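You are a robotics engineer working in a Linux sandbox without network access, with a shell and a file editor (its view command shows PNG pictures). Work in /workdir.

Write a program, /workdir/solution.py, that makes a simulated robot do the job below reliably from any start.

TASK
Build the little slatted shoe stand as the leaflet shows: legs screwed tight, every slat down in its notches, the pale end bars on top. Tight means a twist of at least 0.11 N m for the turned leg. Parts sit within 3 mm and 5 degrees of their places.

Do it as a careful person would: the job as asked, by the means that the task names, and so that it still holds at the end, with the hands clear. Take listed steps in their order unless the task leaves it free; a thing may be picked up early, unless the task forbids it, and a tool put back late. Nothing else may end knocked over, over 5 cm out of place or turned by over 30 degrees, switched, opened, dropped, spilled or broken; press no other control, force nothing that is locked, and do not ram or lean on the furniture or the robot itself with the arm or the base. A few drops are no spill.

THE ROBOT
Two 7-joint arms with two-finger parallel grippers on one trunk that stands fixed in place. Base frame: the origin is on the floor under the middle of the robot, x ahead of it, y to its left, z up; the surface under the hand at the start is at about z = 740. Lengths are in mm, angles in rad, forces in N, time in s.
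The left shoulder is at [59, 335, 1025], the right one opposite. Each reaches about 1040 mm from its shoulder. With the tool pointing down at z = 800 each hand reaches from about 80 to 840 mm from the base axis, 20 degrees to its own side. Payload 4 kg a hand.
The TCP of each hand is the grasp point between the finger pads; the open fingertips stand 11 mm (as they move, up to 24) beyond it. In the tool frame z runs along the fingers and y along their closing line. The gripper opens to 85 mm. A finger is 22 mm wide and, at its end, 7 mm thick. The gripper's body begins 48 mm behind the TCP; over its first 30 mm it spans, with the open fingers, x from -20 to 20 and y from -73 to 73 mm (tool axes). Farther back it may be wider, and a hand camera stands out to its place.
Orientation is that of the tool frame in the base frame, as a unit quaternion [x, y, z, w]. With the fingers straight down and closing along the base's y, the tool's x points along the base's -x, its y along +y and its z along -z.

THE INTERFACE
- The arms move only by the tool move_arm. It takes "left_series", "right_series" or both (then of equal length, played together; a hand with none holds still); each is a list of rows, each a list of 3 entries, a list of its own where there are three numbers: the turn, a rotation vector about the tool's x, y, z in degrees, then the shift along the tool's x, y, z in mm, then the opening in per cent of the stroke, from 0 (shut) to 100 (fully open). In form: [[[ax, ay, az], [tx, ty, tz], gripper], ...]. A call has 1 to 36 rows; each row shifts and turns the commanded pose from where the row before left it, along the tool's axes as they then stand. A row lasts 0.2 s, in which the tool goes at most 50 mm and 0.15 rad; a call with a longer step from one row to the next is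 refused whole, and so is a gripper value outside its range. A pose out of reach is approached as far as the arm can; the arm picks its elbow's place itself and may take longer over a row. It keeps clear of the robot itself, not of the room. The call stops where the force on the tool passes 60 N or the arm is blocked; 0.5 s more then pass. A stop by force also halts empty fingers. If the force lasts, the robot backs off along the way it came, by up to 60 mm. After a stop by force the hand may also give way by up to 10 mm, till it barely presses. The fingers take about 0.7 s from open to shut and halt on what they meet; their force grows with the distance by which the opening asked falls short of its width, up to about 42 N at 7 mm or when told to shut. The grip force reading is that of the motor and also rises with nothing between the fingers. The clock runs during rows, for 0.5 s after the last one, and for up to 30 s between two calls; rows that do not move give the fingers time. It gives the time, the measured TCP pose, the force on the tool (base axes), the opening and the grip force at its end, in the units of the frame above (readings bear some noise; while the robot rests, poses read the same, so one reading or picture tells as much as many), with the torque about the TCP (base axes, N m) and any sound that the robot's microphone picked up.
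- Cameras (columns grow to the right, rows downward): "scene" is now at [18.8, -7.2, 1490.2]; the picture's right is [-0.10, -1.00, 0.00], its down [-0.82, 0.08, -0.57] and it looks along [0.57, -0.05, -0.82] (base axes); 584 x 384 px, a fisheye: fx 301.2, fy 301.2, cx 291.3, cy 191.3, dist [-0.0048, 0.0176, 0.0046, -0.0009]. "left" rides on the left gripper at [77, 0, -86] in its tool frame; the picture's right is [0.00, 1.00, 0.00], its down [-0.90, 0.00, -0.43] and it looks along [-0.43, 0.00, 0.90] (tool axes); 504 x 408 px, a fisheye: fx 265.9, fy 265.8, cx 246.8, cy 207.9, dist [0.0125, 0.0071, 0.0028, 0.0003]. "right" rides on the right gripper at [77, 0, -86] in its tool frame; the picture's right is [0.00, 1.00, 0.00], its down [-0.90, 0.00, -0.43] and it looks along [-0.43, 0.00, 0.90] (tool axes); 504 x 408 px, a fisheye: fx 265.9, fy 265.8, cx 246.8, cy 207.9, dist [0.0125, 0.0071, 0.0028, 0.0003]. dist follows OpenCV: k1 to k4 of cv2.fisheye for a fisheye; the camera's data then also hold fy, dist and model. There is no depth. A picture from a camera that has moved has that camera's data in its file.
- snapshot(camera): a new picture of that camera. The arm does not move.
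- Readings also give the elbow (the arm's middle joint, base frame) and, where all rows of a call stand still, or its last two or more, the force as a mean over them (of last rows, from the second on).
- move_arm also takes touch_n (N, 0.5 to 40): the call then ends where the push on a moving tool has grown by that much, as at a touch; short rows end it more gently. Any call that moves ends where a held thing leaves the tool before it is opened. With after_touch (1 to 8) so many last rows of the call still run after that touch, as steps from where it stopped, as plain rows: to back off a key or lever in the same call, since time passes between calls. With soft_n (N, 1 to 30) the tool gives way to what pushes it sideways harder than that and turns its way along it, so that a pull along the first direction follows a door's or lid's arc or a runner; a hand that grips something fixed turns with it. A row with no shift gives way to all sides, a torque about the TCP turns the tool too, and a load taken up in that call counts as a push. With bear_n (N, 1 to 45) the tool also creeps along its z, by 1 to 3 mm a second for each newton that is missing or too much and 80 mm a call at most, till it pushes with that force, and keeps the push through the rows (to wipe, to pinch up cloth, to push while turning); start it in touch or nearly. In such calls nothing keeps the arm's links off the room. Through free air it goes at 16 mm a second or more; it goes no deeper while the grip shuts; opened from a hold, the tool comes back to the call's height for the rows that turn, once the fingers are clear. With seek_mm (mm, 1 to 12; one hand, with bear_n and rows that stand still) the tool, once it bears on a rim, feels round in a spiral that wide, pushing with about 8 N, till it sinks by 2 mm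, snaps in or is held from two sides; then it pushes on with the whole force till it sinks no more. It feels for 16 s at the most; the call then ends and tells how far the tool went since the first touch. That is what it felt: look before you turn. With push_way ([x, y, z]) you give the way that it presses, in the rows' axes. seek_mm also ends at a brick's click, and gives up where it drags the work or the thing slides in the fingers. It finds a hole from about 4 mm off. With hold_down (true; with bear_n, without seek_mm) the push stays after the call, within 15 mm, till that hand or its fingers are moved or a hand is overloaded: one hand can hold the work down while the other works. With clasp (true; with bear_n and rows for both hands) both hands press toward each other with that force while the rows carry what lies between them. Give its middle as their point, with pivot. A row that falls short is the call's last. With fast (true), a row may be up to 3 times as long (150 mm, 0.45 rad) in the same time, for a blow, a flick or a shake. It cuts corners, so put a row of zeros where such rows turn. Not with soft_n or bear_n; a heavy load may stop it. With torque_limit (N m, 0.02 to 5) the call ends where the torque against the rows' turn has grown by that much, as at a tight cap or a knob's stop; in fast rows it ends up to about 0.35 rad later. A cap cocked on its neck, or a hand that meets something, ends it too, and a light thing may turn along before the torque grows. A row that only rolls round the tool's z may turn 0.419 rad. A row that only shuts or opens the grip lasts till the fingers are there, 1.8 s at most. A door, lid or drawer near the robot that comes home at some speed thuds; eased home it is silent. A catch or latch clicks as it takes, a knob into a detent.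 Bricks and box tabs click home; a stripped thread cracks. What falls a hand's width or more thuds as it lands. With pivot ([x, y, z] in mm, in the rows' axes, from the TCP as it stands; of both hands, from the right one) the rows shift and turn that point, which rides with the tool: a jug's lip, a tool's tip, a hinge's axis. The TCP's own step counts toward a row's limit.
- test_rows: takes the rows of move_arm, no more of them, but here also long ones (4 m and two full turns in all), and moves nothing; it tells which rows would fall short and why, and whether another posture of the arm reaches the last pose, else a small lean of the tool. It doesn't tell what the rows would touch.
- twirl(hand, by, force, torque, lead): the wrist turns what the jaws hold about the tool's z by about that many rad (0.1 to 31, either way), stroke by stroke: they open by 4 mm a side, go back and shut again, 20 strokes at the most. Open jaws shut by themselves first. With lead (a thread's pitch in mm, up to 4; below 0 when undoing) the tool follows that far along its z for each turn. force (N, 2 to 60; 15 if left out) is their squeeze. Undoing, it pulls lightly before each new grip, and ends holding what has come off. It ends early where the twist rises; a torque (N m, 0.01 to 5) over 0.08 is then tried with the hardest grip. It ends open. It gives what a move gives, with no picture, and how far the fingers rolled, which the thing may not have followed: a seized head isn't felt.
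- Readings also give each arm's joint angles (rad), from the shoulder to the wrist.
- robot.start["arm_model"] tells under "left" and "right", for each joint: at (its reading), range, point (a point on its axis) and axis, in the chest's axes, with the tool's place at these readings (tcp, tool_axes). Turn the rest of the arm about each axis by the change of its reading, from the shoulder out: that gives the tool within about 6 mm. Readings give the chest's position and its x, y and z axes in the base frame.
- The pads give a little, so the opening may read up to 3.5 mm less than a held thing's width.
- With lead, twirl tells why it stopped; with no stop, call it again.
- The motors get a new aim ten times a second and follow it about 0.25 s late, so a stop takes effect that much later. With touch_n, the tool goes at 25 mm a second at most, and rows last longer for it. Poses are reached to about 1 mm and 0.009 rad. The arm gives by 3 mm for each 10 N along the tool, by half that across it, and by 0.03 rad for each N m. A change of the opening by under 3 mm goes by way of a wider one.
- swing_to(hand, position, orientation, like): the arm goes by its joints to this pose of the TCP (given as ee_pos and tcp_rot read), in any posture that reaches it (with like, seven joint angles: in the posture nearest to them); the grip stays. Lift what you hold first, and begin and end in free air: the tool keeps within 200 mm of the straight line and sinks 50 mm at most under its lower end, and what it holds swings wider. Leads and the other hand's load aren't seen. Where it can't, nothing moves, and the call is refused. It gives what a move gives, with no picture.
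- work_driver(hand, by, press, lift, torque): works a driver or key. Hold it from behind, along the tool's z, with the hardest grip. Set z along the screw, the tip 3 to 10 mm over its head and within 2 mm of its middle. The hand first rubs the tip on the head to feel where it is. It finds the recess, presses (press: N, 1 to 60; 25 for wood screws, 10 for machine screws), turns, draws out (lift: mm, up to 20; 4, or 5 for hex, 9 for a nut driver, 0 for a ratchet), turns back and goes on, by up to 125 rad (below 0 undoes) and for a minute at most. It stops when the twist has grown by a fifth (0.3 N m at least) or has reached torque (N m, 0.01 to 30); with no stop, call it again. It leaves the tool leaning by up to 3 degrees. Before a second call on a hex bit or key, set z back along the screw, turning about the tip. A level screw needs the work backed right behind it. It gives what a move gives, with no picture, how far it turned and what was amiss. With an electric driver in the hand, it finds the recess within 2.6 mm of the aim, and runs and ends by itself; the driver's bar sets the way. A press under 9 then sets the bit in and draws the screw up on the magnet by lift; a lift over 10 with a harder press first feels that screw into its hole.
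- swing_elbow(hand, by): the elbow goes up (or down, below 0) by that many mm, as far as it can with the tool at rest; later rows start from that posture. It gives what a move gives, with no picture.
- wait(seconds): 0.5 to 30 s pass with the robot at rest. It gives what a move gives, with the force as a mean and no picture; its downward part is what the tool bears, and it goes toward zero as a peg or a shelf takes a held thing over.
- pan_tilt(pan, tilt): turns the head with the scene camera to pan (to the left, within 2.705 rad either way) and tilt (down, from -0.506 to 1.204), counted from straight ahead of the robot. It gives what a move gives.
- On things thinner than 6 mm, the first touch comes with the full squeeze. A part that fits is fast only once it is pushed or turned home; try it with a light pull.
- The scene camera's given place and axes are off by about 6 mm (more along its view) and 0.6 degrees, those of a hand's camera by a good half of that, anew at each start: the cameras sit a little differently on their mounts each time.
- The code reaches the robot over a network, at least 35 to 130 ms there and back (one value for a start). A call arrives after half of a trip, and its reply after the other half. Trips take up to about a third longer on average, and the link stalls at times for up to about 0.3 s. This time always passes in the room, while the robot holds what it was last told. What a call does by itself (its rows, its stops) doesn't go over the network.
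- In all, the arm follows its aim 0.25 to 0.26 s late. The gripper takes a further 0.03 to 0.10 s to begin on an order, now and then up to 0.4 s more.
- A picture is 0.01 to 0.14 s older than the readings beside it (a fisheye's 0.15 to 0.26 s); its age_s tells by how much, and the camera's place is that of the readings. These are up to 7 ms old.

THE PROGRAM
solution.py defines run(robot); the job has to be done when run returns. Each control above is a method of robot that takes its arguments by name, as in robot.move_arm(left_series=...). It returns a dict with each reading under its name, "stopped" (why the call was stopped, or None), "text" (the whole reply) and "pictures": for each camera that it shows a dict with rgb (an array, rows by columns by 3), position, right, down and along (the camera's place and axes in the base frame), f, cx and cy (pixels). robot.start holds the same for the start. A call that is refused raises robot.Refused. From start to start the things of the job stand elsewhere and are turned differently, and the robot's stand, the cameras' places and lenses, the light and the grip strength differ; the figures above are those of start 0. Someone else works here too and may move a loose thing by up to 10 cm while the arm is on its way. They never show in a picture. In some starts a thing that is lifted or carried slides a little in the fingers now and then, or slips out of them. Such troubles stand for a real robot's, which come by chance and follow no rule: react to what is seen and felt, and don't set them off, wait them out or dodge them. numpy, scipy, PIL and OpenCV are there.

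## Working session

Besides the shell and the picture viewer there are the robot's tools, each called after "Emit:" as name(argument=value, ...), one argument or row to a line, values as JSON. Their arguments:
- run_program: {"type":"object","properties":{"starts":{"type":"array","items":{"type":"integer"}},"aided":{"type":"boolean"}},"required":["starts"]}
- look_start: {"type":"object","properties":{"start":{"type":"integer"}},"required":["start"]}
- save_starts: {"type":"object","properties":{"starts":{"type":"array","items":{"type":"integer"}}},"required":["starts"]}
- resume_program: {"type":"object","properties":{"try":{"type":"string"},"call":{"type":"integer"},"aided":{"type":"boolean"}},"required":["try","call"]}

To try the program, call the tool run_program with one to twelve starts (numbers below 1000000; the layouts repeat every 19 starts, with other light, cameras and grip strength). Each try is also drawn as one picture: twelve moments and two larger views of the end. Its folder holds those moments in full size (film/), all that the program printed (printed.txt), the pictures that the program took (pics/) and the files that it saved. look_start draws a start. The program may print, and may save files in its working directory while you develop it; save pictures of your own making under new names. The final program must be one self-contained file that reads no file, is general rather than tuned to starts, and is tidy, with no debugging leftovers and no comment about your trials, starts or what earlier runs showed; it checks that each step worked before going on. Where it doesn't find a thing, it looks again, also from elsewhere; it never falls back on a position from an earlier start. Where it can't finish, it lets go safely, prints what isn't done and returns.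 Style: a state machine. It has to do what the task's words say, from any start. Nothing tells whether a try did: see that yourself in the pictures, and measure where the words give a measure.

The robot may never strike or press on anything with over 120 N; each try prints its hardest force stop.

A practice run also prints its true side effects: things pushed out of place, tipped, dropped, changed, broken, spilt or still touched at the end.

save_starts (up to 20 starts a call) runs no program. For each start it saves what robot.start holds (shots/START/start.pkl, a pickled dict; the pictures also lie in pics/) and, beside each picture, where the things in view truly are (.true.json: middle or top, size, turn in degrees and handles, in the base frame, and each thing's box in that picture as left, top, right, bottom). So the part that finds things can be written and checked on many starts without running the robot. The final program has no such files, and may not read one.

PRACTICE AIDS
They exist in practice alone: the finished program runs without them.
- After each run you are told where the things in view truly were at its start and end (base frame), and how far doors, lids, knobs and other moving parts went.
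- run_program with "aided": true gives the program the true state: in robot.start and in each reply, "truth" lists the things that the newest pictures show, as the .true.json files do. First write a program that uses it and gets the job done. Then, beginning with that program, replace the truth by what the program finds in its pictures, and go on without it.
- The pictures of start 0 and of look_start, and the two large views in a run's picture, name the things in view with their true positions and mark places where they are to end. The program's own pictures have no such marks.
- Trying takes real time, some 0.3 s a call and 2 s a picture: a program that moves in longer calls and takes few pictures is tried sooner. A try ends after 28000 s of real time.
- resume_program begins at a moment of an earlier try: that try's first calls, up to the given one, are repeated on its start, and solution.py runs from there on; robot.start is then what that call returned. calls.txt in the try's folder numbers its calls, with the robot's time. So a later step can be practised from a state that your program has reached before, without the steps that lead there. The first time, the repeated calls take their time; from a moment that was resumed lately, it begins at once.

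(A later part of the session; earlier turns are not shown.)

Emit:
run_program(
  starts=[130,24,79,140,36,35,39,129],
  aided=true,
)

```text
start 130: the program ran to its end; ended at 627 s after 263 calls; force stops 0; side effects: none; picture: runs/024_start130/film.png
truly, at the start (base frame, mm): notched rail middle [591.0, -418.0, 760.0], turned 0.0 degrees; pale end bar middle [671.0, -292.0, 755.0], turned 0.0 degrees; notched rail middle [598.0, -559.0, 757.0], turned 164.0 degrees; pale end bar middle [671.0, -354.0, 755.0], turned 0.0 degrees; slat middle [586.0, 271.0, 756.0], turned -100.0 degrees; slat middle [694.0, 373.0, 756.0], turned 104.0 degrees; slat middle [492.0, 417.0, 753.0], turned -72.0 degrees; slat middle [488.0, 120.0, 756.0], turned -90.0 degrees; slat middle [488.0, 54.0, 756.0], turned -90.0 degrees; slat middle [488.0, -12.0, 756.0], turned -90.0 degrees; slat middle [488.0, -78.0, 756.0], turned -90.0 degrees; slat middle [488.0, -144.0, 756.0], turned -90.0 degrees; slat middle [488.0, -210.0, 756.0], turned -90.0 degrees; slat middle [488.0, -276.0, 756.0], turned -90.0 degrees; slat middle [488.0, -342.0, 756.0], turned -90.0 degrees; turned leg middle [466.0, 252.0, 828.0], turned -7.0 degrees
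truly, at the end (base frame, mm): notched rail middle [591.0, -418.0, 760.0], turned 0.0 degrees; pale end bar middle [666.0, -486.0, 755.0], turned 0.0 degrees; notched rail middle [598.0, -560.0, 757.0], turned 164.0 degrees; pale end bar middle [671.0, -354.0, 755.0], turned 0.0 degrees; slat middle [586.0, 271.0, 756.0], turned -100.0 degrees; slat middle [694.0, 373.0, 756.0], turned 104.0 degrees; slat middle [492.0, 417.0, 753.0], turned -73.0 degrees; slat middle [488.0, 120.0, 756.0], turned -90.0 degrees; slat middle [637.0, 29.0, 789.0], turned -93.0 degrees; slat middle [634.0, -20.0, 789.0], turned -93.0 degrees; slat middle [632.0, -71.0, 789.0], turned -93.0 degrees; slat middle [630.0, -120.0, 789.0], turned -93.0 degrees; slat middle [628.0, -170.0, 789.0], turned -93.0 degrees; slat middle [488.0, -276.0, 756.0], turned -90.0 degrees; slat middle [488.0, -342.0, 756.0], turned -90.0 degrees; turned leg middle [466.0, 252.0, 828.0], turned -7.0 degrees
[   291 s] drawing the frame by [-32.  -4.] mm
[   309 s] drawing the frame by [-4. -4.] mm
[   505 s] no leg can be brought to its place
[   554 s] no leg can be brought to its place
[   610 s] no leg can be brought to its place
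[   627 s] not done: leg 1, leg 2, leg 4, rail 1, rail 2, upper slat 1, upper sla

start 24: the program ran to its end; ended at 1152 s after 390 calls; force stops 0; side effects: none; picture: runs/024_start24/film.png
truly, at the start (base frame, mm): notched rail middle [491.0, -369.0, 760.0], turned 0.0 degrees; pale end bar middle [571.0, -242.0, 755.0], turned 0.0 degrees; notched rail middle [491.0, -434.0, 760.0], turned 0.0 degrees; pale end bar middle [571.0, -304.0, 755.0], turned 0.0 degrees; slat middle [392.0, 461.0, 751.0], turned -90.0 degrees; slat middle [388.0, 302.0, 756.0], turned -90.0 degrees; slat middle [388.0, 236.0, 756.0], turned -90.0 degrees; slat middle [388.0, 170.0, 756.0], turned -90.0 degrees; slat middle [388.0, 104.0, 756.0], turned -90.0 degrees; slat middle [388.0, 38.0, 756.0], turned -90.0 degrees; slat middle [388.0, -28.0, 756.0], turned -90.0 degrees; slat middle [388.0, -94.0, 756.0], turned -90.0 degrees; slat middle [388.0, -160.0, 756.0], turned -90.0 degrees; slat middle [388.0, -226.0, 756.0], turned -90.0 degrees; slat middle [550.0, -520.0, 747.0], turned 96.0 degrees; turned leg middle [511.0, 268.0, 828.0], turned -19.0 degrees
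truly, at the end (base frame, mm): notched rail middle [491.0, -369.0, 760.0], turned 0.0 degrees; pale end bar middle [716.0, -347.0, 755.0], turned -90.0 degrees; notched rail middle [491.0, -434.0, 760.0], turned 0.0 degrees; pale end bar middle [571.0, -304.0, 755.0], turned 0.0 degrees; slat middle [392.0, 462.0, 751.0], turned -90.0 degrees; slat middle [388.0, 302.0, 756.0], turned -90.0 degrees; slat middle [388.0, 236.0, 756.0], turned -90.0 degrees; slat middle [388.0, 170.0, 756.0], turned -90.0 degrees; slat middle [569.0, 87.0, 789.0], turned -89.0 degrees; slat middle [569.0, 37.0, 789.0], turned -89.0 degrees; slat middle [570.0, -64.0, 789.0], turned -89.0 degrees; slat middle [570.0, -13.0, 789.0], turned -89.0 degrees; slat middle [571.0, -113.0, 789.0], turned -89.0 degrees; slat middle [388.0, -226.0, 756.0], turned -90.0 degrees; slat middle [550.0, -520.0, 747.0], turned 96.0 degrees; turned leg middle [628.0, 138.0, 869.0], turned -17.0 degrees
[   233 s] grasp: the slat slipped out of the left hand
[   562 s] insert: the leg has slid too far in the fingers
[   854 s] insert: the leg slipped out of the left hand
[  1027 s] no rail can be brought to its place
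[  1079 s] no rail can be brought to its place
[  1136 s] no rail can be brought to its place
[  1152 s] not done: rail 1, rail 2, upper slat 1, upper slat 2, upper slat 3, up

start 79: the program ran to its end; ended at 1313 s after 473 calls; force stops 0; side effects: none; picture: runs/024_start79/film.png
truly, at the start (base frame, mm): notched rail middle [491.0, -369.0, 760.0], turned 0.0 degrees; pale end bar middle [571.0, -242.0, 755.0], turned 0.0 degrees; notched rail middle [507.0, -428.0, 760.0], turned -4.0 degrees; pale end bar middle [520.0, -530.0, 746.0], turned -11.0 degrees; slat middle [517.0, 346.0, 756.0], turned 94.0 degrees; slat middle [360.0, 338.0, 756.0], turned -77.0 degrees; slat middle [407.0, 255.0, 756.0], turned -85.0 degrees; slat middle [388.0, 170.0, 756.0], turned -90.0 degrees; slat middle [344.0, 121.0, 756.0], turned 89.0 degrees; slat middle [388.0, 38.0, 756.0], turned -90.0 degrees; slat middle [366.0, -30.0, 756.0], turned -67.0 degrees; slat middle [388.0, -94.0, 756.0], turned -90.0 degrees; slat middle [388.0, -160.0, 756.0], turned -90.0 degrees; slat middle [388.0, -226.0, 756.0], turned -90.0 degrees; slat middle [388.0, -292.0, 756.0], turned -90.0 degrees; turned leg middle [652.0, 367.0, 828.0], turned 178.0 degrees
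truly, at the end (base frame, mm): notched rail middle [506.0, -18.0, 918.0], turned -91.0 degrees; pale end bar middle [565.0, -169.0, 936.0], turned -1.0 degrees; notched rail middle [627.0, -20.0, 918.0], turned 89.0 degrees; pale end bar middle [569.0, 131.0, 936.0], turned -1.0 degrees; slat middle [568.0, 47.0, 931.0], turned 89.0 degrees; slat middle [568.0, 3.0, 931.0], turned -91.0 degrees; slat middle [569.0, 91.0, 931.0], turned -91.0 degrees; slat middle [568.0, 81.0, 789.0], turned -91.0 degrees; slat middle [567.0, -19.0, 789.0], turned 89.0 degrees; slat middle [567.0, 30.0, 789.0], turned -91.0 degrees; slat middle [566.0, -69.0, 789.0], turned -91.0 degrees; slat middle [567.0, -40.0, 931.0], turned -91.0 degrees; slat middle [567.0, -85.0, 931.0], turned -91.0 degrees; slat middle [565.0, -119.0, 789.0], turned -91.0 degrees; slat middle [565.0, -129.0, 931.0], turned -91.0 degrees; turned leg middle [509.0, 132.0, 869.0], turned 150.0 degrees
[   163 s] grasp: the fingers met something on the way down
[  1313 s] the shoe stand is built

start 140: the program ran to its end; ended at 1271 s after 458 calls; force stops 0; side effects: none; picture: runs/024_start140/film.png
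truly, at the start (base frame, mm): notched rail middle [524.0, -453.0, 751.0], turned -172.0 degrees; pale end bar middle [571.0, -142.0, 755.0], turned 0.0 degrees; notched rail middle [491.0, -334.0, 760.0], turned 0.0 degrees; pale end bar middle [571.0, -204.0, 755.0], turned 0.0 degrees; slat middle [583.0, 537.0, 756.0], turned -78.0 degrees; slat middle [344.0, 461.0, 756.0], turned 25.0 degrees; slat middle [354.0, 348.0, 756.0], turned 86.0 degrees; slat middle [388.0, 270.0, 756.0], turned -90.0 degrees; slat middle [388.0, 204.0, 756.0], turned -90.0 degrees; slat middle [388.0, 138.0, 756.0], turned -90.0 degrees; slat middle [388.0, 72.0, 756.0], turned -90.0 degrees; slat middle [388.0, 6.0, 756.0], turned -90.0 degrees; slat middle [388.0, -60.0, 756.0], turned -90.0 degrees; slat middle [388.0, -126.0, 756.0], turned -90.0 degrees; slat middle [388.0, -192.0, 756.0], turned -90.0 degrees; turned leg middle [484.0, 513.0, 828.0], turned -104.0 degrees
truly, at the end (base frame, mm): notched rail middle [499.0, 78.0, 918.0], turned -90.0 degrees; pale end bar middle [559.0, 227.0, 936.0], turned -180.0 degrees; notched rail middle [620.0, 78.0, 918.0], turned 90.0 degrees; pale end bar middle [560.0, -72.0, 936.0], turned 0.0 degrees; slat middle [559.0, 99.0, 931.0], turned -90.0 degrees; slat middle [560.0, 55.0, 931.0], turned -90.0 degrees; slat middle [560.0, 143.0, 931.0], turned 90.0 degrees; slat middle [559.0, 187.0, 931.0], turned -90.0 degrees; slat middle [560.0, 179.0, 789.0], turned -90.0 degrees; slat middle [560.0, 129.0, 789.0], turned -90.0 degrees; slat middle [560.0, 29.0, 789.0], turned -90.0 degrees; slat middle [560.0, -21.0, 789.0], turned -90.0 degrees; slat middle [560.0, 78.0, 789.0], turned -90.0 degrees; slat middle [559.0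, -33.0, 931.0], turned -90.0 degrees; slat middle [559.0, 12.0, 931.0], turned -90.0 degrees; turned leg middle [499.0, 228.0, 869.0], turned -133.0 degrees
[  1271 s] the shoe stand is built

start 36: the program ran to its end; ended at 1553 s after 587 calls; force stops 0; side effects: none; picture: runs/024_start36/film.png
truly, at the start (base frame, mm): notched rail middle [591.0, -318.0, 760.0], turned 0.0 degrees; pale end bar middle [671.0, -192.0, 755.0], turned 0.0 degrees; notched rail middle [622.0, -438.0, 759.0], turned -175.0 degrees; pale end bar middle [717.0, -246.0, 755.0], turned -8.0 degrees; slat middle [702.0, 465.0, 756.0], turned -158.0 degrees; slat middle [490.0, 390.0, 756.0], turned -19.0 degrees; slat middle [564.0, 471.0, 756.0], turned -1.0 degrees; slat middle [424.0, 363.0, 756.0], turned -175.0 degrees; slat middle [488.0, 154.0, 756.0], turned -90.0 degrees; slat middle [488.0, 88.0, 756.0], turned -90.0 degrees; slat middle [488.0, 22.0, 756.0], turned -90.0 degrees; slat middle [488.0, -44.0, 756.0], turned -90.0 degrees; slat middle [488.0, -110.0, 756.0], turned -90.0 degrees; slat middle [488.0, -176.0, 756.0], turned -90.0 degrees; slat middle [488.0, -242.0, 756.0], turned -90.0 degrees; turned leg middle [805.0, 311.0, 828.0], turned 175.0 degrees
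truly, at the end (base frame, mm): notched rail middle [575.0, 29.0, 918.0], turned -93.0 degrees; pale end bar middle [644.0, 175.0, 936.0], turned 177.0 degrees; notched rail middle [696.0, 23.0, 918.0], turned 87.0 degrees; pale end bar middle [628.0, -124.0, 936.0], turned -3.0 degrees; slat middle [635.0, 4.0, 931.0], turned 87.0 degrees; slat middle [640.0, 136.0, 931.0], turned -93.0 degrees; slat middle [636.0, 49.0, 931.0], turned -93.0 degrees; slat middle [640.0, 92.0, 931.0], turned 87.0 degrees; slat middle [641.0, 125.0, 789.0], turned -93.0 degrees; slat middle [638.0, 75.0, 789.0], turned -93.0 degrees; slat middle [636.0, 25.0, 789.0], turned -93.0 degrees; slat middle [634.0, -24.0, 789.0], turned -93.0 degrees; slat middle [631.0, -74.0, 789.0], turned -93.0 degrees; slat middle [632.0, -40.0, 931.0], turned -93.0 degrees; slat middle [630.0, -84.0, 931.0], turned -93.0 degrees; turned leg middle [583.0, 178.0, 869.0], turned 144.0 degrees
[   397 s] drawing the frame by [-24. -12.] mm
[   408 s] make_room: the frame isn't where it was
[   455 s] drawing the frame by [-24. -12.] mm
[  1141 s] look: the rail isn't where it was
[  1143 s] survey: the right arm: out of reach
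[  1144 s] survey: the right arm: out of reach
[  1146 s] survey: the right arm: out of reach
[  1553 s] the shoe stand is built

start 35: the program ran to its end; ended at 1277 s after 461 calls; force stops 0; side effects: none; picture: runs/024_start35/film.png
truly, at the start (base frame, mm): notched rail middle [591.0, -419.0, 760.0], turned 0.0 degrees; pale end bar middle [671.0, -292.0, 755.0], turned 0.0 degrees; notched rail middle [598.0, -560.0, 757.0], turned 164.0 degrees; pale end bar middle [671.0, -354.0, 755.0], turned 0.0 degrees; slat middle [586.0, 271.0, 756.0], turned -100.0 degrees; slat middle [694.0, 373.0, 756.0], turned 104.0 degrees; slat middle [493.0, 416.0, 753.0], turned -72.0 degrees; slat middle [488.0, 120.0, 756.0], turned -90.0 degrees; slat middle [488.0, 54.0, 756.0], turned -90.0 degrees; slat middle [488.0, -12.0, 756.0], turned -90.0 degrees; slat middle [488.0, -78.0, 756.0], turned -90.0 degrees; slat middle [488.0, -144.0, 756.0], turned -90.0 degrees; slat middle [488.0, -210.0, 756.0], turned -90.0 degrees; slat middle [488.0, -276.0, 756.0], turned -90.0 degrees; slat middle [488.0, -342.0, 756.0], turned -90.0 degrees; turned leg middle [466.0, 252.0, 828.0], turned -7.0 degrees
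truly, at the end (base frame, mm): notched rail middle [572.0, -66.0, 918.0], turned -91.0 degrees; pale end bar middle [666.0, -486.0, 755.0], turned 0.0 degrees; notched rail middle [726.0, -38.0, 760.0], turned 89.0 degrees; pale end bar middle [671.0, -354.0, 755.0], turned 0.0 degrees; slat middle [586.0, 271.0, 756.0], turned -100.0 degrees; slat middle [694.0, 373.0, 756.0], turned 104.0 degrees; slat middle [493.0, 418.0, 752.0], turned -73.0 degrees; slat middle [488.0, 120.0, 756.0], turned -90.0 degrees; slat middle [634.0, 33.0, 789.0], turned -91.0 degrees; slat middle [634.0, -16.0, 789.0], turned -91.0 degrees; slat middle [633.0, -66.0, 789.0], turned -91.0 degrees; slat middle [631.0, -116.0, 789.0], turned -91.0 degrees; slat middle [631.0, -166.0, 789.0], turned -91.0 degrees; slat middle [488.0, -276.0, 756.0], turned -90.0 degrees; slat middle [488.0, -342.0, 756.0], turned -90.0 degrees; turned leg middle [575.0, 84.0, 869.0], turned -4.0 degrees
[   298 s] drawing the frame by [-32.   4.] mm
[   317 s] drawing the frame by [-4. -4.] mm
[   496 s] set_down: the leg slipped out of the left hand
solution.py:1851: UserWarning: Gimbal lock detected. Setting third angle to zero since it is not possible to uniquely determine all angles.
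  state = handlers[state]()
[   594 s] grasp: the leg slipped out of the right hand
[   699 s] insert: the leg slipped out of the right hand
[  1262 s] insert: the rail has slid too far in the fingers
[  1277 s] not done: rail 2, upper slat 1, upper slat 2, upper slat 3, upper slat

start 39: the program ran to its end; ended at 1333 s after 487 calls; force stops 0; side effects: none; picture: runs/024_start39/film.png
truly, at the start (base frame, mm): notched rail middle [441.0, -269.0, 760.0], turned 0.0 degrees; pale end bar middle [521.0, -142.0, 755.0], turned 0.0 degrees; notched rail middle [446.0, -417.0, 758.0], turned -31.0 degrees; pale end bar middle [521.0, -204.0, 755.0], turned 0.0 degrees; slat middle [263.0, 504.0, 756.0], turned -4.0 degrees; slat middle [371.0, 402.0, 756.0], turned -103.0 degrees; slat middle [630.0, 440.0, 756.0], turned 179.0 degrees; slat middle [473.0, 599.0, 747.0], turned -113.0 degrees; slat middle [338.0, 204.0, 756.0], turned -90.0 degrees; slat middle [338.0, 138.0, 756.0], turned -90.0 degrees; slat middle [338.0, 72.0, 756.0], turned -90.0 degrees; slat middle [338.0, 6.0, 756.0], turned -90.0 degrees; slat middle [338.0, -60.0, 756.0], turned -90.0 degrees; slat middle [303.0, -112.0, 756.0], turned -81.0 degrees; slat middle [338.0, -192.0, 756.0], turned -90.0 degrees; turned leg middle [338.0, 289.0, 828.0], turned 12.0 degrees
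truly, at the end (base frame, mm): notched rail middle [444.0, 95.0, 918.0], turned -95.0 degrees; pale end bar middle [491.0, -59.0, 936.0], turned -5.0 degrees; notched rail middle [564.0, 84.0, 918.0], turned 85.0 degrees; pale end bar middle [518.0, 239.0, 936.0], turned -5.0 degrees; slat middle [501.0, 67.0, 931.0], turned -95.0 degrees; slat middle [513.0, 199.0, 931.0], turned -95.0 degrees; slat middle [509.0, 155.0, 931.0], turned 85.0 degrees; slat middle [498.0, 23.0, 931.0], turned -95.0 degrees; slat middle [505.0, 111.0, 931.0], turned -95.0 degrees; slat middle [509.0, 140.0, 789.0], turned -95.0 degrees; slat middle [500.0, 40.0, 789.0], turned -95.0 degrees; slat middle [496.0, -10.0, 789.0], turned -95.0 degrees; slat middle [514.0, 189.0, 789.0], turned -95.0 degrees; slat middle [505.0, 90.0, 789.0], turned -95.0 degrees; slat middle [494.0, -21.0, 931.0], turned -95.0 degrees; turned leg middle [550.0, -65.0, 869.0], turned -22.0 degrees
[  1061 s] verify: upper slat 6 doesn't sit in its place
[  1333 s] the shoe stand is built

start 129: the program ran to its end; ended at 2009 s after 551 calls; force stops 0; side effects: none; picture: runs/024_start129/film.png
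truly, at the start (base frame, mm): notched rail middle [441.0, -319.0, 760.0], turned 0.0 degrees; pale end bar middle [521.0, -192.0, 755.0], turned 0.0 degrees; notched rail middle [451.0, -472.0, 757.0], turned -158.0 degrees; pale end bar middle [535.0, -243.0, 755.0], turned 2.0 degrees; slat middle [502.0, 506.0, 755.0], turned -179.0 degrees; slat middle [326.0, 533.0, 747.0], turned -96.0 degrees; slat middle [352.0, 325.0, 756.0], turned -156.0 degrees; slat middle [237.0, 62.0, 752.0], turned 180.0 degrees; slat middle [342.0, 168.0, 756.0], turned 60.0 degrees; slat middle [338.0, 88.0, 756.0], turned -90.0 degrees; slat middle [338.0, 22.0, 756.0], turned -90.0 degrees; slat middle [338.0, -44.0, 756.0], turned -90.0 degrees; slat middle [338.0, -110.0, 756.0], turned -90.0 degrees; slat middle [338.0, -176.0, 756.0], turned -90.0 degrees; slat middle [298.0, -252.0, 756.0], turned -76.0 degrees; turned leg middle [579.0, 443.0, 828.0], turned -79.0 degrees
truly, at the end (base frame, mm): notched rail middle [458.0, 42.0, 918.0], turned -91.0 degrees; pale end bar middle [717.0, -267.0, 755.0], turned 0.0 degrees; notched rail middle [579.0, 41.0, 918.0], turned 89.0 degrees; pale end bar middle [535.0, -243.0, 755.0], turned 2.0 degrees; slat middle [519.0, 108.0, 931.0], turned 89.0 degrees; slat middle [520.0, 63.0, 931.0], turned -91.0 degrees; slat middle [519.0, 152.0, 931.0], turned -91.0 degrees; slat middle [236.0, 62.0, 752.0], turned -180.0 degrees; slat middle [520.0, 143.0, 789.0], turned 89.0 degrees; slat middle [520.0, 93.0, 789.0], turned -91.0 degrees; slat middle [519.0, 42.0, 789.0], turned -91.0 degrees; slat middle [518.0, -8.0, 789.0], turned -91.0 degrees; slat middle [518.0, -58.0, 789.0], turned -91.0 degrees; slat middle [516.0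, -68.0, 931.0], turned -91.0 degrees; slat middle [518.0, -24.0, 931.0], turned -91.0 degrees; turned leg middle [457.0, -107.0, 869.0], turned -138.0 degrees
[  1660 s] no slat can be brought to its place
[  1805 s] no slat can be brought to its place
[  1975 s] no slat can be brought to its place
[  2009 s] not done: upper slat 3, end bar 1, end bar 2
```

```bash
cd /workdir; wc -l src/*.py; ls dev runs | head -120; cat dev/build.sh
```

```text
   357 src/a_geometry.py
   429 src/b_vision.py
   447 src/c_scene.py
   211 src/d_arm.py
   346 src/e_planner.py
   502 src/f_builder.py
  2292 total
dev:
a1.py
a10.py
a11.py
a12.py
a2.py
a3.py
a4.py
a5.py
a6.py
a7.py
a8.py
a9.py
base.py
base2.py
build.sh
cal0.pkl
cal007.pkl
cal11.pkl
cal14.pkl
cal15.pkl
cal5.pkl
cal8.pkl
cmp.py
col.py
d.sh
e1.py
e1.txt
e2.py
e2.txt
e3.py
e4.py
e5.py
ed.py
g1.py
ins.pkl
lib.py
m2.py
m3.py
m4.py
m5.py
m_frame.py
mont.py
o1.txt
o2.txt
s.py
sc0.pkl
sc11.pkl
sc14.pkl
sc15.pkl
sc5.pkl
sc8.pkl
t1.py
t10.py
t11.py
t12.py
t13.py
t14.py
t15.py
t16.py
t17.py
t18.py
t19.py
t2.py
t20.py
t21.py
t22.py
t23.py
t24.py
t25.py
t26.py
t27.py
t28.py
t29.py
t3.py
t30.py
t31.py
t32.py
t33.py
t34.py
t35.py
t36.py
t37.py
t38.py
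t39.py
t4.py
t5.py
t6.py
t7.py
t8.py
t9.py
tk.py
v.py
wrap.py
x0.pkl
x1.py
x2.py
x3.py
x4.py
x5.py

runs:
002_start0
003_start0
004_start0
005_start0
006_start0
006_start11
006_start14
006_start15
006_start5
006_start8
007_start3
008_start3
009_start1
009_start3
009_start6
009_start9
010_start1
010_start3
#!/bin/bash
# build.sh [final | resume RUN CALL] [extra files]
cd /workdir
if [ "$1" = final ]; then cat src/*.py > solution.py; exit; fi
cat src/*.py dev/wrap.py > solution.py
if [ "$1" = resume ]; then python - "$2" "$3" >> solution.py <<'PY'
import sys,pickle,base64
d=open('/workdir/runs/%s/state_%04d.pkl'%(sys.argv[1],int(sys.argv[2])),'rb').read()
import glob
last={}
for r in sorted(glob.glob('/workdir/runs/*_'+sys.argv[1].split('_')[1]+'/log.pkl')):
    x=pickle.load(open(r,'rb'))
    if isinstance(x,tuple) and 'arm_model' in x[2]: last=dict(x[2])
f=open('/workdir/runs/%s/log.pkl'%sys.argv[1],'rb')
for k in range(int(sys.argv[2])+1): last.update(pickle.load(f)[2])
last={k:v for k,v in last.items() if k not in('pictures','truth','text')}
print('import base64\nRESUME=pickle.loads(base64.b64decode(%r))\nRESUME_START=pickle.loads(base64.b64decode(%r))'%(base64.b64encode(d),base64.b64encode(pickle.dumps(last))))
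PY
shift 3; fi
for f in "$@"; do cat $f >> solution.py; done
python -c "import ast;ast.parse(open('/workdir/solution.py').read())"
```

```bash
cd /workdir; cat src/f_builder.py | sed -n 1,420p
```

```text
# ---------------------------------------------------------------------------------- state machine

class State(Enum):
    CALIBRATE = auto()      # find the frame, calibrate the hand cameras on it and find the parts
    CHOOSE = auto()         # pick the next part, its place, the hand and the grasp
    MAKE_ROOM = auto()      # draw the frame nearer if a stud is out of reach
    DRAG = auto()           # draw a part that is hemmed in into the open
    LOOK = auto()           # measure the part once more from just above it
    GRASP = auto()
    MEASURE = auto()        # find how the part lies in the fingers
    INSERT = auto()         # carry the part to its place and lower it until it is in
    SCREW = auto()
    VERIFY = auto()         # let go and see that the part sits
    SET_DOWN = auto()       # put the part on a free spot, to take it anew
    RECOVER = auto()        # after a mishap: empty the hand
    SURVEY = auto()         # look over the whole table again
    INSPECT = auto()        # look over the finished stand
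    FINISH = auto()


# Viewpoints of the left hand, mirrored for the right one: x and y from the frame's middle, z, yaw, lean, roll.
TABLE_VIEWS = [(-170, 400, 1000, 200), (10, 480, 1000, 180), (-130, 330, 1000, 90), (60, 300, 1000, 90),
               (15, 170, 1000, 0), (-150, 170, 1000, 0)]
FURTHER_VIEWS = [(-200, 150, 1000, 180), (-60, 520, 1000, 250), (100, 380, 1000, 135), (-200, 450, 1000, 60),
                 (60, 400, 1000, 30), (-250, 60, 1000, 20), (-130, 80, 1060, 0), (-20, 40, 1060, 90),
                 (30, 70, 1040, 180), (0, 230, 1060, 260)]
FRAME_VIEWS = [(-70, 60, 945, 0, -30), (-20, 110, 965, 0, 0, 30), (0, 20, 860, 0), (-20, 40, 945, 90),
               (-40, 40, 945, 180)]
STAND_VIEWS = [(-10, 90, 1000, 0), (-140, 90, 975, 0, -30)]

TRAVEL_HEIGHT = 965.0       # of the tool, over standing legs
SWING_HEIGHT = 1100.0       # of the tool, for a change of posture
TIGHTENING_TORQUE = 0.2     # N m
THREAD_PITCH = 1.25
FRAME_LEEWAY = 38.0         # how far the frame may be drawn from where it stood
DRAG_LAG = 3.5              # by which a part stays behind the fingertips that draw it
MOST_MISHAPS = 16
MOST_CALIBRATIONS = 3
MOST_DRAGS = 8
MOST_TRIES = 4              # to get a part into its place, before it is measured again
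MOST_MEASUREMENTS = 4       # of a part in the fingers, before it is taken anew


class Builder:
    def __init__(self, robot):
        self.link = Link(robot)
        self.arms = [Arm(self.link, "right"), Arm(self.link, "left")]
        self.scene = self.planner = self.plan = self.active = None
        self.first_frame = self.lifted = self.aim = None
        self.mishaps = self.idle_surveys = self.pulls = self.drags = self.measurements = 0
        self.low_end = 1

    def run(self):
        handlers = {State.CALIBRATE: self.calibrate, State.CHOOSE: self.choose, State.MAKE_ROOM: self.make_room,
                    State.DRAG: self.drag, State.LOOK: self.look, State.GRASP: self.grasp, State.MEASURE: self.measure, State.INSERT: self.insert,
                    State.SCREW: self.screw, State.VERIFY: self.verify, State.SET_DOWN: self.set_down,
                    State.RECOVER: self.recover, State.SURVEY: self.survey, State.INSPECT: self.inspect}
        state = State.CALIBRATE
        while state is not State.FINISH:
            try:
                state = handlers[state]()
            except Mishap as mishap:
                self.say(f"{state.name.lower()}: {mishap.args[0]}")
                self.mishaps += 1
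                state = State.RECOVER if self.mishaps <= MOST_MISHAPS else State.FINISH
        self.finish()

    def say(self, text):
        print(f"[{self.link.readings['time']:6.0f} s] {text}")

    # Moving and looking

    def go(self, arm, goal, floor=0.0):
        if self.active not in (None, arm):
            self.park(self.active)
        self.active = arm
        if arm.overturned():
            arm.move(shifted(arm.aim, z=max(SWING_HEIGHT - arm.aim[2, 3], 0)))
            arm.swing(parking_pose(arm))
        arm.move(*self.planner.route(arm, goal, floor), wary=not floor and not self.scene.all_found(arm.held))

    def park(self, arm):
        arm.opening = STROKE
        arm.move(*self.planner.route(arm, parking_pose(arm), self.scene.ceiling()))
        self.active = None

    def tour(self, arm, stops):
        x, y = self.scene.frame.middle[:2]
        views, arm.opening = [], STROKE
        for dx, dy, z, yaw, lean, roll in ((*stop, 0, 0)[:6] for stop in stops):
            above = pointing(x + dx, y + arm.side * dy, max(z, TRAVEL_HEIGHT), arm.side * yaw, lean, -arm.side * roll)
            self.go(arm, shifted(arm.within_reach(above), z=z - above[2, 3]), self.scene.ceiling())
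            views.append(arm.view())
        return views

    def look_over(self, T):
        """Views of a place from near by and from several sides."""
        arm = min(self.arms, key=lambda each: norm(each.shoulder - T[:3, 3]))
        x, y = (T[:3, 3] - self.scene.frame.middle)[:2] * (1, arm.side)
        z = max(T[2, 3] + LOOK_HEIGHT, TRAVEL_HEIGHT)
        return self.tour(arm, [(x, y, z, 0), (x, y + 20, z, 90), (x - 40, y, z, 170)])

    def arms_in_turn(self):
        return sorted(self.arms, key=lambda arm: arm is not self.active)

    def let_go(self, arm):
        """Opens a little, draws the fingers off the part and rises to where the camera sees it."""
        arm.held = None
        arm.grip(arm.width + RELEASE)
        sideways = arm.aim[:3, 1]
        clear = shifted(arm.aim, *(24 * unit(np.array([0, 0, 1.0]) - sideways[2] * sideways)))
        arm.creep(clear, 8.0)
        arm.opening = STROKE
        arm.move(arm.within_reach(shifted(clear, z=LOOK_HEIGHT - 24)))

    # States

    def calibrate(self):
        for arm in self.arms:
            arm.opening = STROKE
            high = shifted(arm.aim, z=max(1050 - arm.aim[2, 3], 0))
            arm.move(high, *arm.between(high, parking_pose(arm), 40.0, 0.135))
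        frame = self.spot_frame()
        self.scene = Scene(frame, shifted(frame, 10, 0, MAT_Z - frame[2, 3]))
        self.planner = Planner(self.scene, self.arms)
        views = [view for arm in self.arms for view in self.tour(arm, TABLE_VIEWS + FRAME_VIEWS)]
        near = [view for view in views if norm(view.eye[:2] - frame[:2, 3]) < 330]
        frame, mounts = calibrate(near, frame, ())
        for view in views:
            view.set_mount(mounts[view.camera])
        for arm in self.arms:
            fits = [fit([view], FRAME, frame, slack(0.1, 0.01), passes=FINE[-1:]) for view in near if view.camera == arm.name]
            if np.mean([each.good(0.55) for each in fits]) < 0.7:
                raise Mishap(f"the {arm.name} camera doesn't show the frame clearly")
        self.link.mounts, self.first_frame = mounts, frame
        self.scene = Scene(frame, find_mat(views, frame[:3, 3]).pose)
        self.planner = Planner(self.scene, self.arms)
        self.find_parts(views)
        return State.CHOOSE

    def spot_frame(self):
        chart = Chart((250, -500), (950, 500), 3.0)
        for pan, tilt in ((0, 0.95), (0, 0.75), (0.4, 0.95), (-0.4, 0.95)):
            self.link.call("pan_tilt", pan=pan, tilt=tilt)
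            view = self.link.view("scene")
            image = chart.hull([view], [view.clear], "red", MAT_Z + FRAME_HEIGHT)
            for x, y, yaw in chart.matches(image, FRAME_TEMPLATE, 0.5, 3):
                guess = pose(x, y, MAT_Z + FRAME_HEIGHT, yaw)
                found = fit([view], FRAME, guess, slack((20, 20, 0.01), (0.01, 0.01, 5)), passes=COARSE[1:4])
                if found.good(0.35):
                    return found.pose
        raise Mishap("the frame isn't seen")

    def find_parts(self, views):
        scene = self.scene
        scene.find_parts(views)
        if not scene.all_found():
            views = views + [view for arm in self.arms_in_turn() for view in self.tour(arm, FURTHER_VIEWS)]
            scene.find_parts(views)
            scene.find_strays(views)
        self.say("loose: " + ", ".join(f"{sum(each.shape is shape for each in scene.loose)} x {shape.name}" for shape in PARTS))

    def choose(self):
        scene, planner = self.scene, self.planner
        places, planner.known = scene.open_places(), {}
        if not places:
            return State.INSPECT
        shape = places[0].shape
        strays = list(filter(scene.astray, scene.loose))
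        self.plan = planner.plan_tidying(strays, self.active) or self.plan_drag(strays)
        if not self.plan and shape is LEG and self.pulls < 2 and not scene.built(LEG) and self.frame_shift().any():
            return State.MAKE_ROOM
        self.plan = self.plan or self.plan_step(shape, places)
        if self.plan:
            return State.DRAG if isinstance(self.plan, Drag) else State.LOOK
        self.say(f"no {shape.name} can be brought to its place")
        self.idle_surveys += 1
        return State.SURVEY if self.idle_surveys <= 2 else State.FINISH

    def plan_step(self, shape, places):
        """The next move toward filling one of these places."""
        scene, planner = self.scene, self.planner
        parts = [thing for thing in scene.loose if thing.shape is shape]
        later = [thing for thing in scene.loose if thing.shape is not shape] if shape in (LEG, RAIL) else []
        if shape is LEG:
            places = [place for place in places if place.pose[1, 3] < 0] or places      # the far studs come first
        for part in filter(scene.on_stud, parts):
            parts, places = [part], [scene.on_stud(part)]
        goals = [(scene.target(place), place) for place in places]
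        return (planner.plan_clearing(later, self.active) or planner.plan_building(parts, goals, self.active)
                or self.plan_drag([part for part in parts if not planner.can_take(part, 14)]))

    def plan_drag(self, parts):
        return self.planner.plan_drag(parts) if self.drags < MOST_DRAGS else None

    def frame_shift(self):
        return self.planner.frame_shift(FRAME_LEEWAY - norm((self.scene.frame.pose - self.first_frame)[:2, 3]))

    def make_room(self):
        scene, shift = self.scene, self.frame_shift()
        self.pulls += 1
        grasps = [pose(x, 0, -13, yaw) @ DOWN @ pose(z=-24) for x in (-STUD_X, STUD_X) for yaw in (-np.pi / 2, np.pi / 2)]
        options = [(arm.strain(shifted(scene.frame.pose @ grasp, z=LOOK_HEIGHT)), arm, grasp)
                   for arm in self.arms for grasp in grasps if self.planner.gap(scene.frame.pose @ grasp, 38, scene.frame) > 2]
        cost, arm, grasp = min(options, key=lambda option: option[0], default=(np.inf, None, None))
        if cost == np.inf:
            return State.CHOOSE
        self.say(f"drawing the frame by {shift} mm")
        self.go(arm, shifted(scene.frame.pose @ grasp, z=LOOK_HEIGHT))
        if not scene.locate_stand([arm.view()]):
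            raise Mishap("the frame isn't where it was")
        self.close_on(arm, scene.frame.pose @ grasp, 38, 24)
        before = arm.tool
        blocked = arm.feel(shifted(arm.aim, *shift), 20)
        scene.frame.pose = shifted(scene.frame.pose, *(arm.tool - before)[:2, 3])
        arm.grip(34)
        arm.move(shifted(arm.aim, z=30), step=10.0)
        arm.opening = STROKE
        arm.move(shifted(arm.aim, z=LOOK_HEIGHT - 30))
        if blocked or not scene.locate_stand([arm.view()]):
            raise Mishap("the frame did not follow")
        return State.CHOOSE

    def drag(self):
        arm, tool = self.plan.arm, self.plan.tool
        self.drags += 1
        self.say(f"drawing a {self.plan.part.shape.name} into the open")
        arm.opening = 0.0
        self.go(arm, shifted(tool, z=30))
        if arm.feel(shifted(tool, z=-8), 2.0, 1.5):
            shift = self.plan.shift + DRAG_LAG * unit(self.plan.shift)
            arm.play(arm.between(arm.aim, shifted(arm.aim, *shift), 4.0, 0.1), bear_n=5.0)
            arm.take_bearings()
        arm.move(shifted(arm.aim, z=45), step=10.0)
        self.scene.loose.remove(self.plan.part)
        return State.SURVEY

    def look(self):
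        scene, arm, part = self.scene, self.plan.arm, self.plan.part
        arm.opening = STROKE
        self.go(arm, shifted(part.pose @ self.plan.grasp, z=LOOK_HEIGHT))
        view, before = arm.view(), part.pose
        if not scene.refresh(view, part):
            raise Mishap(f"the {part.shape.name} isn't where it was")
        change = to_twist(inverse(before) @ part.pose)
        return State.GRASP if norm(change[:3]) < 4 and norm(change[3:]) < deg(6) else State.CHOOSE

    def close_on(self, arm, tool, opening, width):
        """Lowers the open fingers round a thing and shuts them on it."""
        sideways = tool[:3, 1]
        up = unit(np.array([0, 0, 1.0]) - sideways[2] * sideways)
        arm.opening = opening
        arm.move(shifted(tool, *(45 * up)), step=10.0)
        arm.creep(shifted(tool, *(26 * up)), 4.0)
        touched = arm.feel(tool, 6.0, 3.0)
        if touched and (arm.tool - tool)[:3, 3] @ up > 2.5:
            arm.move(shifted(tool, z=LOOK_HEIGHT))
            raise Mishap("the fingers met something on the way down")
        arm.grip(0)
        if not width - 4 < arm.width < width + 3:
            found = arm.width
            arm.grip(opening)
            arm.move(shifted(tool, z=LOOK_HEIGHT))
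            raise Mishap(f"the fingers shut at {found:.0f} mm, not at {width:.0f} mm")

    def grasp(self):
        plan, arm, part = self.plan, self.plan.arm, self.plan.part
        self.close_on(arm, part.pose @ plan.grasp, plan.opening, part.grip_width)
        arm.held = Thing(part.shape, clamped(part.shape, inverse(arm.tool) @ part.pose))
        astray, way_out = self.scene.astray(part), self.planner.way_out(part)
        self.scene.loose.remove(part)
        if self.scene.on_stud(part):
            plan.place = self.scene.on_stud(part)
            return State.SCREW
        if way_out.any():
            arm.move(shifted(arm.aim, *way_out), step=4.0)
        arm.move(shifted(arm.aim, z=4), shifted(arm.aim, z=30), step=12.0)
        self.lifted, self.measurements, self.aim = arm.aim, 0, Aim()
        return State.SET_DOWN if astray and not plan.place else State.MEASURE

    def measure(self):
        arm = self.plan.arm
        if self.measurements:
            self.go(arm, self.lifted)
        self.measurements += 1
        view = arm.view()
        found = Grip(view, arm.held).measure()
        if not found.good(0.5):
            raise Mishap(f"the {arm.held.shape.name} isn't seen in the {arm.name} hand")
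        arm.held.pose = clamped(arm.held.shape, inverse(view.tool) @ found.pose)
        return State.INSERT if self.plan.place else State.SET_DOWN

    def tool_at(self, target):
        """The tool's pose that brings the held part to this pose, turned as planned."""
        plan, held = self.plan, self.plan.arm.held
        if held.shape is LEG:
            tool = turned(target, plan.turn) @ plan.grasp
            if plan.place:      # the tool stays upright, to turn about the stud, and at the height of its grasp
                return shifted(tool, *(target - tool @ held.pose)[:2, 3])
            upright = target @ inverse(held.pose)
            return turned_about(upright, target, yaw_of(tool @ inverse(upright)))
        return turned(target, plan.turn) @ inverse(held.pose)

    def insert(self):
        scene, arm, place = self.scene, self.plan.arm, self.plan.place
        hover = shifted(self.tool_at(scene.target(place)), z=place.depth + HOVER)
        self.go(arm, hover)
        for attempt in range(MOST_TRIES):
            view = arm.view()
            if self.measurements < MOST_MEASUREMENTS and not Grip(view, arm.held).as_before():
                return State.MEASURE
            part = Thing(place.shape, view.tool @ arm.held.pose)
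            if not scene.locate_stand([view], [part]) and attempt > 0:
                raise Mishap("the stand isn't where it was")
            scene.locate_rails([view], [part])
            seat = self.tool_at(scene.target(place))
            if not self.fit_to_insert(seat):
                raise Mishap(f"the {place.shape.name} has slid too far in the fingers")
            if self.tilt_in(arm, place, seat) if place.shape is SLAT else self.lower(arm, place, seat):
                return State.SCREW if place.shape is LEG else State.VERIFY
            arm.move(shifted(arm.aim, z=hover[2, 3] - arm.aim[2, 3]), step=5.0)
        if self.measurements < MOST_MEASUREMENTS:
            return State.MEASURE
        raise Mishap(f"{place.name} doesn't go in")

    def tilt_in(self, arm, place, seat):
        """Sets a slat in corner first, lets the notches guide it, and tells whether it is down."""
        target = self.scene.target(place)
        grasp = inverse(target) @ seat
        side = self.planner.entry_side(arm, target, grasp)
        if side is None:
            raise Mishap("the slat has slid too far in the fingers")
        self.low_end = -self.low_end        # in turn, so that the pushes don't add up to move the stand
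        stages = [entering(target, stage, self.low_end, side) @ grasp for stage in ENTRY]
        arm.move(shifted(stages[0], z=place.depth + HOVER), step=5.0)
        if not arm.feel(shifted(stages[0], z=-6), 5.0, 1.5):
            return False
        early = (arm.tool - stages[0])[2, 3]        # the slat may hang lower in the fingers than it looks
        if early > 11:
            return False
        arm.glide(*(shifted(stage, z=early + 1.8) for stage in stages))
        touched = arm.feel(shifted(stages[-1], z=early - 5), 6.0, 1.5)
        return touched and (arm.tool - seat)[2, 3] < max(early, 0) + 1.5

    def lower(self, arm, place, seat):
        """Lowers a part gently onto its stud or dowels, presses it home, and tells whether it is down."""
        def height():
            return (arm.tool - seat)[2, 3]

        goal = shifted(seat, *self.aim.best())
        arm.move(shifted(goal, z=place.depth + HOVER), step=5.0)
        arm.creep(shifted(goal, z=place.depth + 5), 1.0)
        arm.feel_down(shifted(goal, z=-5), 5.0)
        for force in () if place.shape is LEG else (10.0, 15.0):
            if 1.3 < height() < place.depth - 1.6:
                arm.feel(shifted(goal, z=-6), force, 1.5)
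        self.aim.tried_at((arm.tool - seat)[:2, 3])
        return -3.5 < height() < (9.5 if place.shape is LEG else 8)

    def fit_to_insert(self, seat):
        arm, place = self.plan.arm, self.plan.place
        slid = (arm.held.pose - inverse(self.plan.grasp))[:3, 3]
        if place.shape is LEG and (tilt_of(seat @ arm.held.pose) > deg(2) or max(norm(slid[:2]), slid[2]) > 4.5):
            return False
        return arm.stretch(shifted(seat, z=place.depth + HOVER)) < FULL_REACH and self.planner.gap(seat, arm.width) > 0

    def screw(self):
        arm, rolled = self.plan.arm, 0.0
        arm.held = None
        while rolled < 45:
            reply = self.link.call("twirl", hand=arm.name, by=25, force=20, torque=TIGHTENING_TORQUE, lead=THREAD_PITCH)
            arm.take_bearings()
            arm.opening = arm.width
            rolled += max(abs(reply["fingers rolled"]), 5.0)
            if "torque asked for" in (reply["stopped"] or ""):
                return State.VERIFY
            if arm.width < 5:
                break
        self.let_go(arm)
        raise Mishap(f"{self.plan.place.name} doesn't come tight")

    def verify(self):
        scene, arm, place = self.scene, self.plan.arm, self.plan.place
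        self.let_go(arm)
        views = [arm.view()]
        scene.locate_stand(views, [Thing(place.shape, scene.target(place))])
        found = scene.locate_built(views, place, SEATED[place.shape is LEG])
        if found.good(0.55) and scene.seat(place, found.pose):
            self.say(f"{place.name} is in")
            self.idle_surveys = 0
            return State.CHOOSE
        if found.good(0.55):
            scene.loose.append(Thing(place.shape, tidied(place.shape, found.pose)))
        raise Mishap(f"{place.name} doesn't sit in its place")

    def set_down(self):
        scene, plan, arm = self.scene, self.plan, self.plan.arm
        tool = self.tool_at(plan.target)
        scene.blocked.append(plan.target[:3, 3])        # until it has proved free
        self.go(arm, shifted(tool, z=HOVER))
        arm.feel(shifted(tool, z=-6), 3.0, 1.5)
        if (arm.tool - tool)[2, 3] > 5 and not scene.all_found(arm.held) and len(scene.blocked) < 3:
            arm.move(shifted(tool, z=30))
            raise Mishap("the spot isn't free")
        scene.blocked.pop()
        part = Thing(arm.held.shape, tool @ arm.held.pose, plan.part.failures)
        self.let_go(arm)
        self.say(f"a {part.shape.name} is set down to be taken anew")
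        if not scene.settle(arm.view(), part):
            raise Mishap(f"the {part.shape.name} did not stay where it was put")
        return State.CHOOSE

    def recover(self):
        if not self.link.mounts:
            return State.CALIBRATE if self.mishaps < MOST_CALIBRATIONS else State.FINISH
        if self.plan:
            self.plan.part.failures += 1
        for arm in self.arms:
            if arm.held:
                self.plan = self.planner.plan_put_away(arm, self.plan.part.failures)
```

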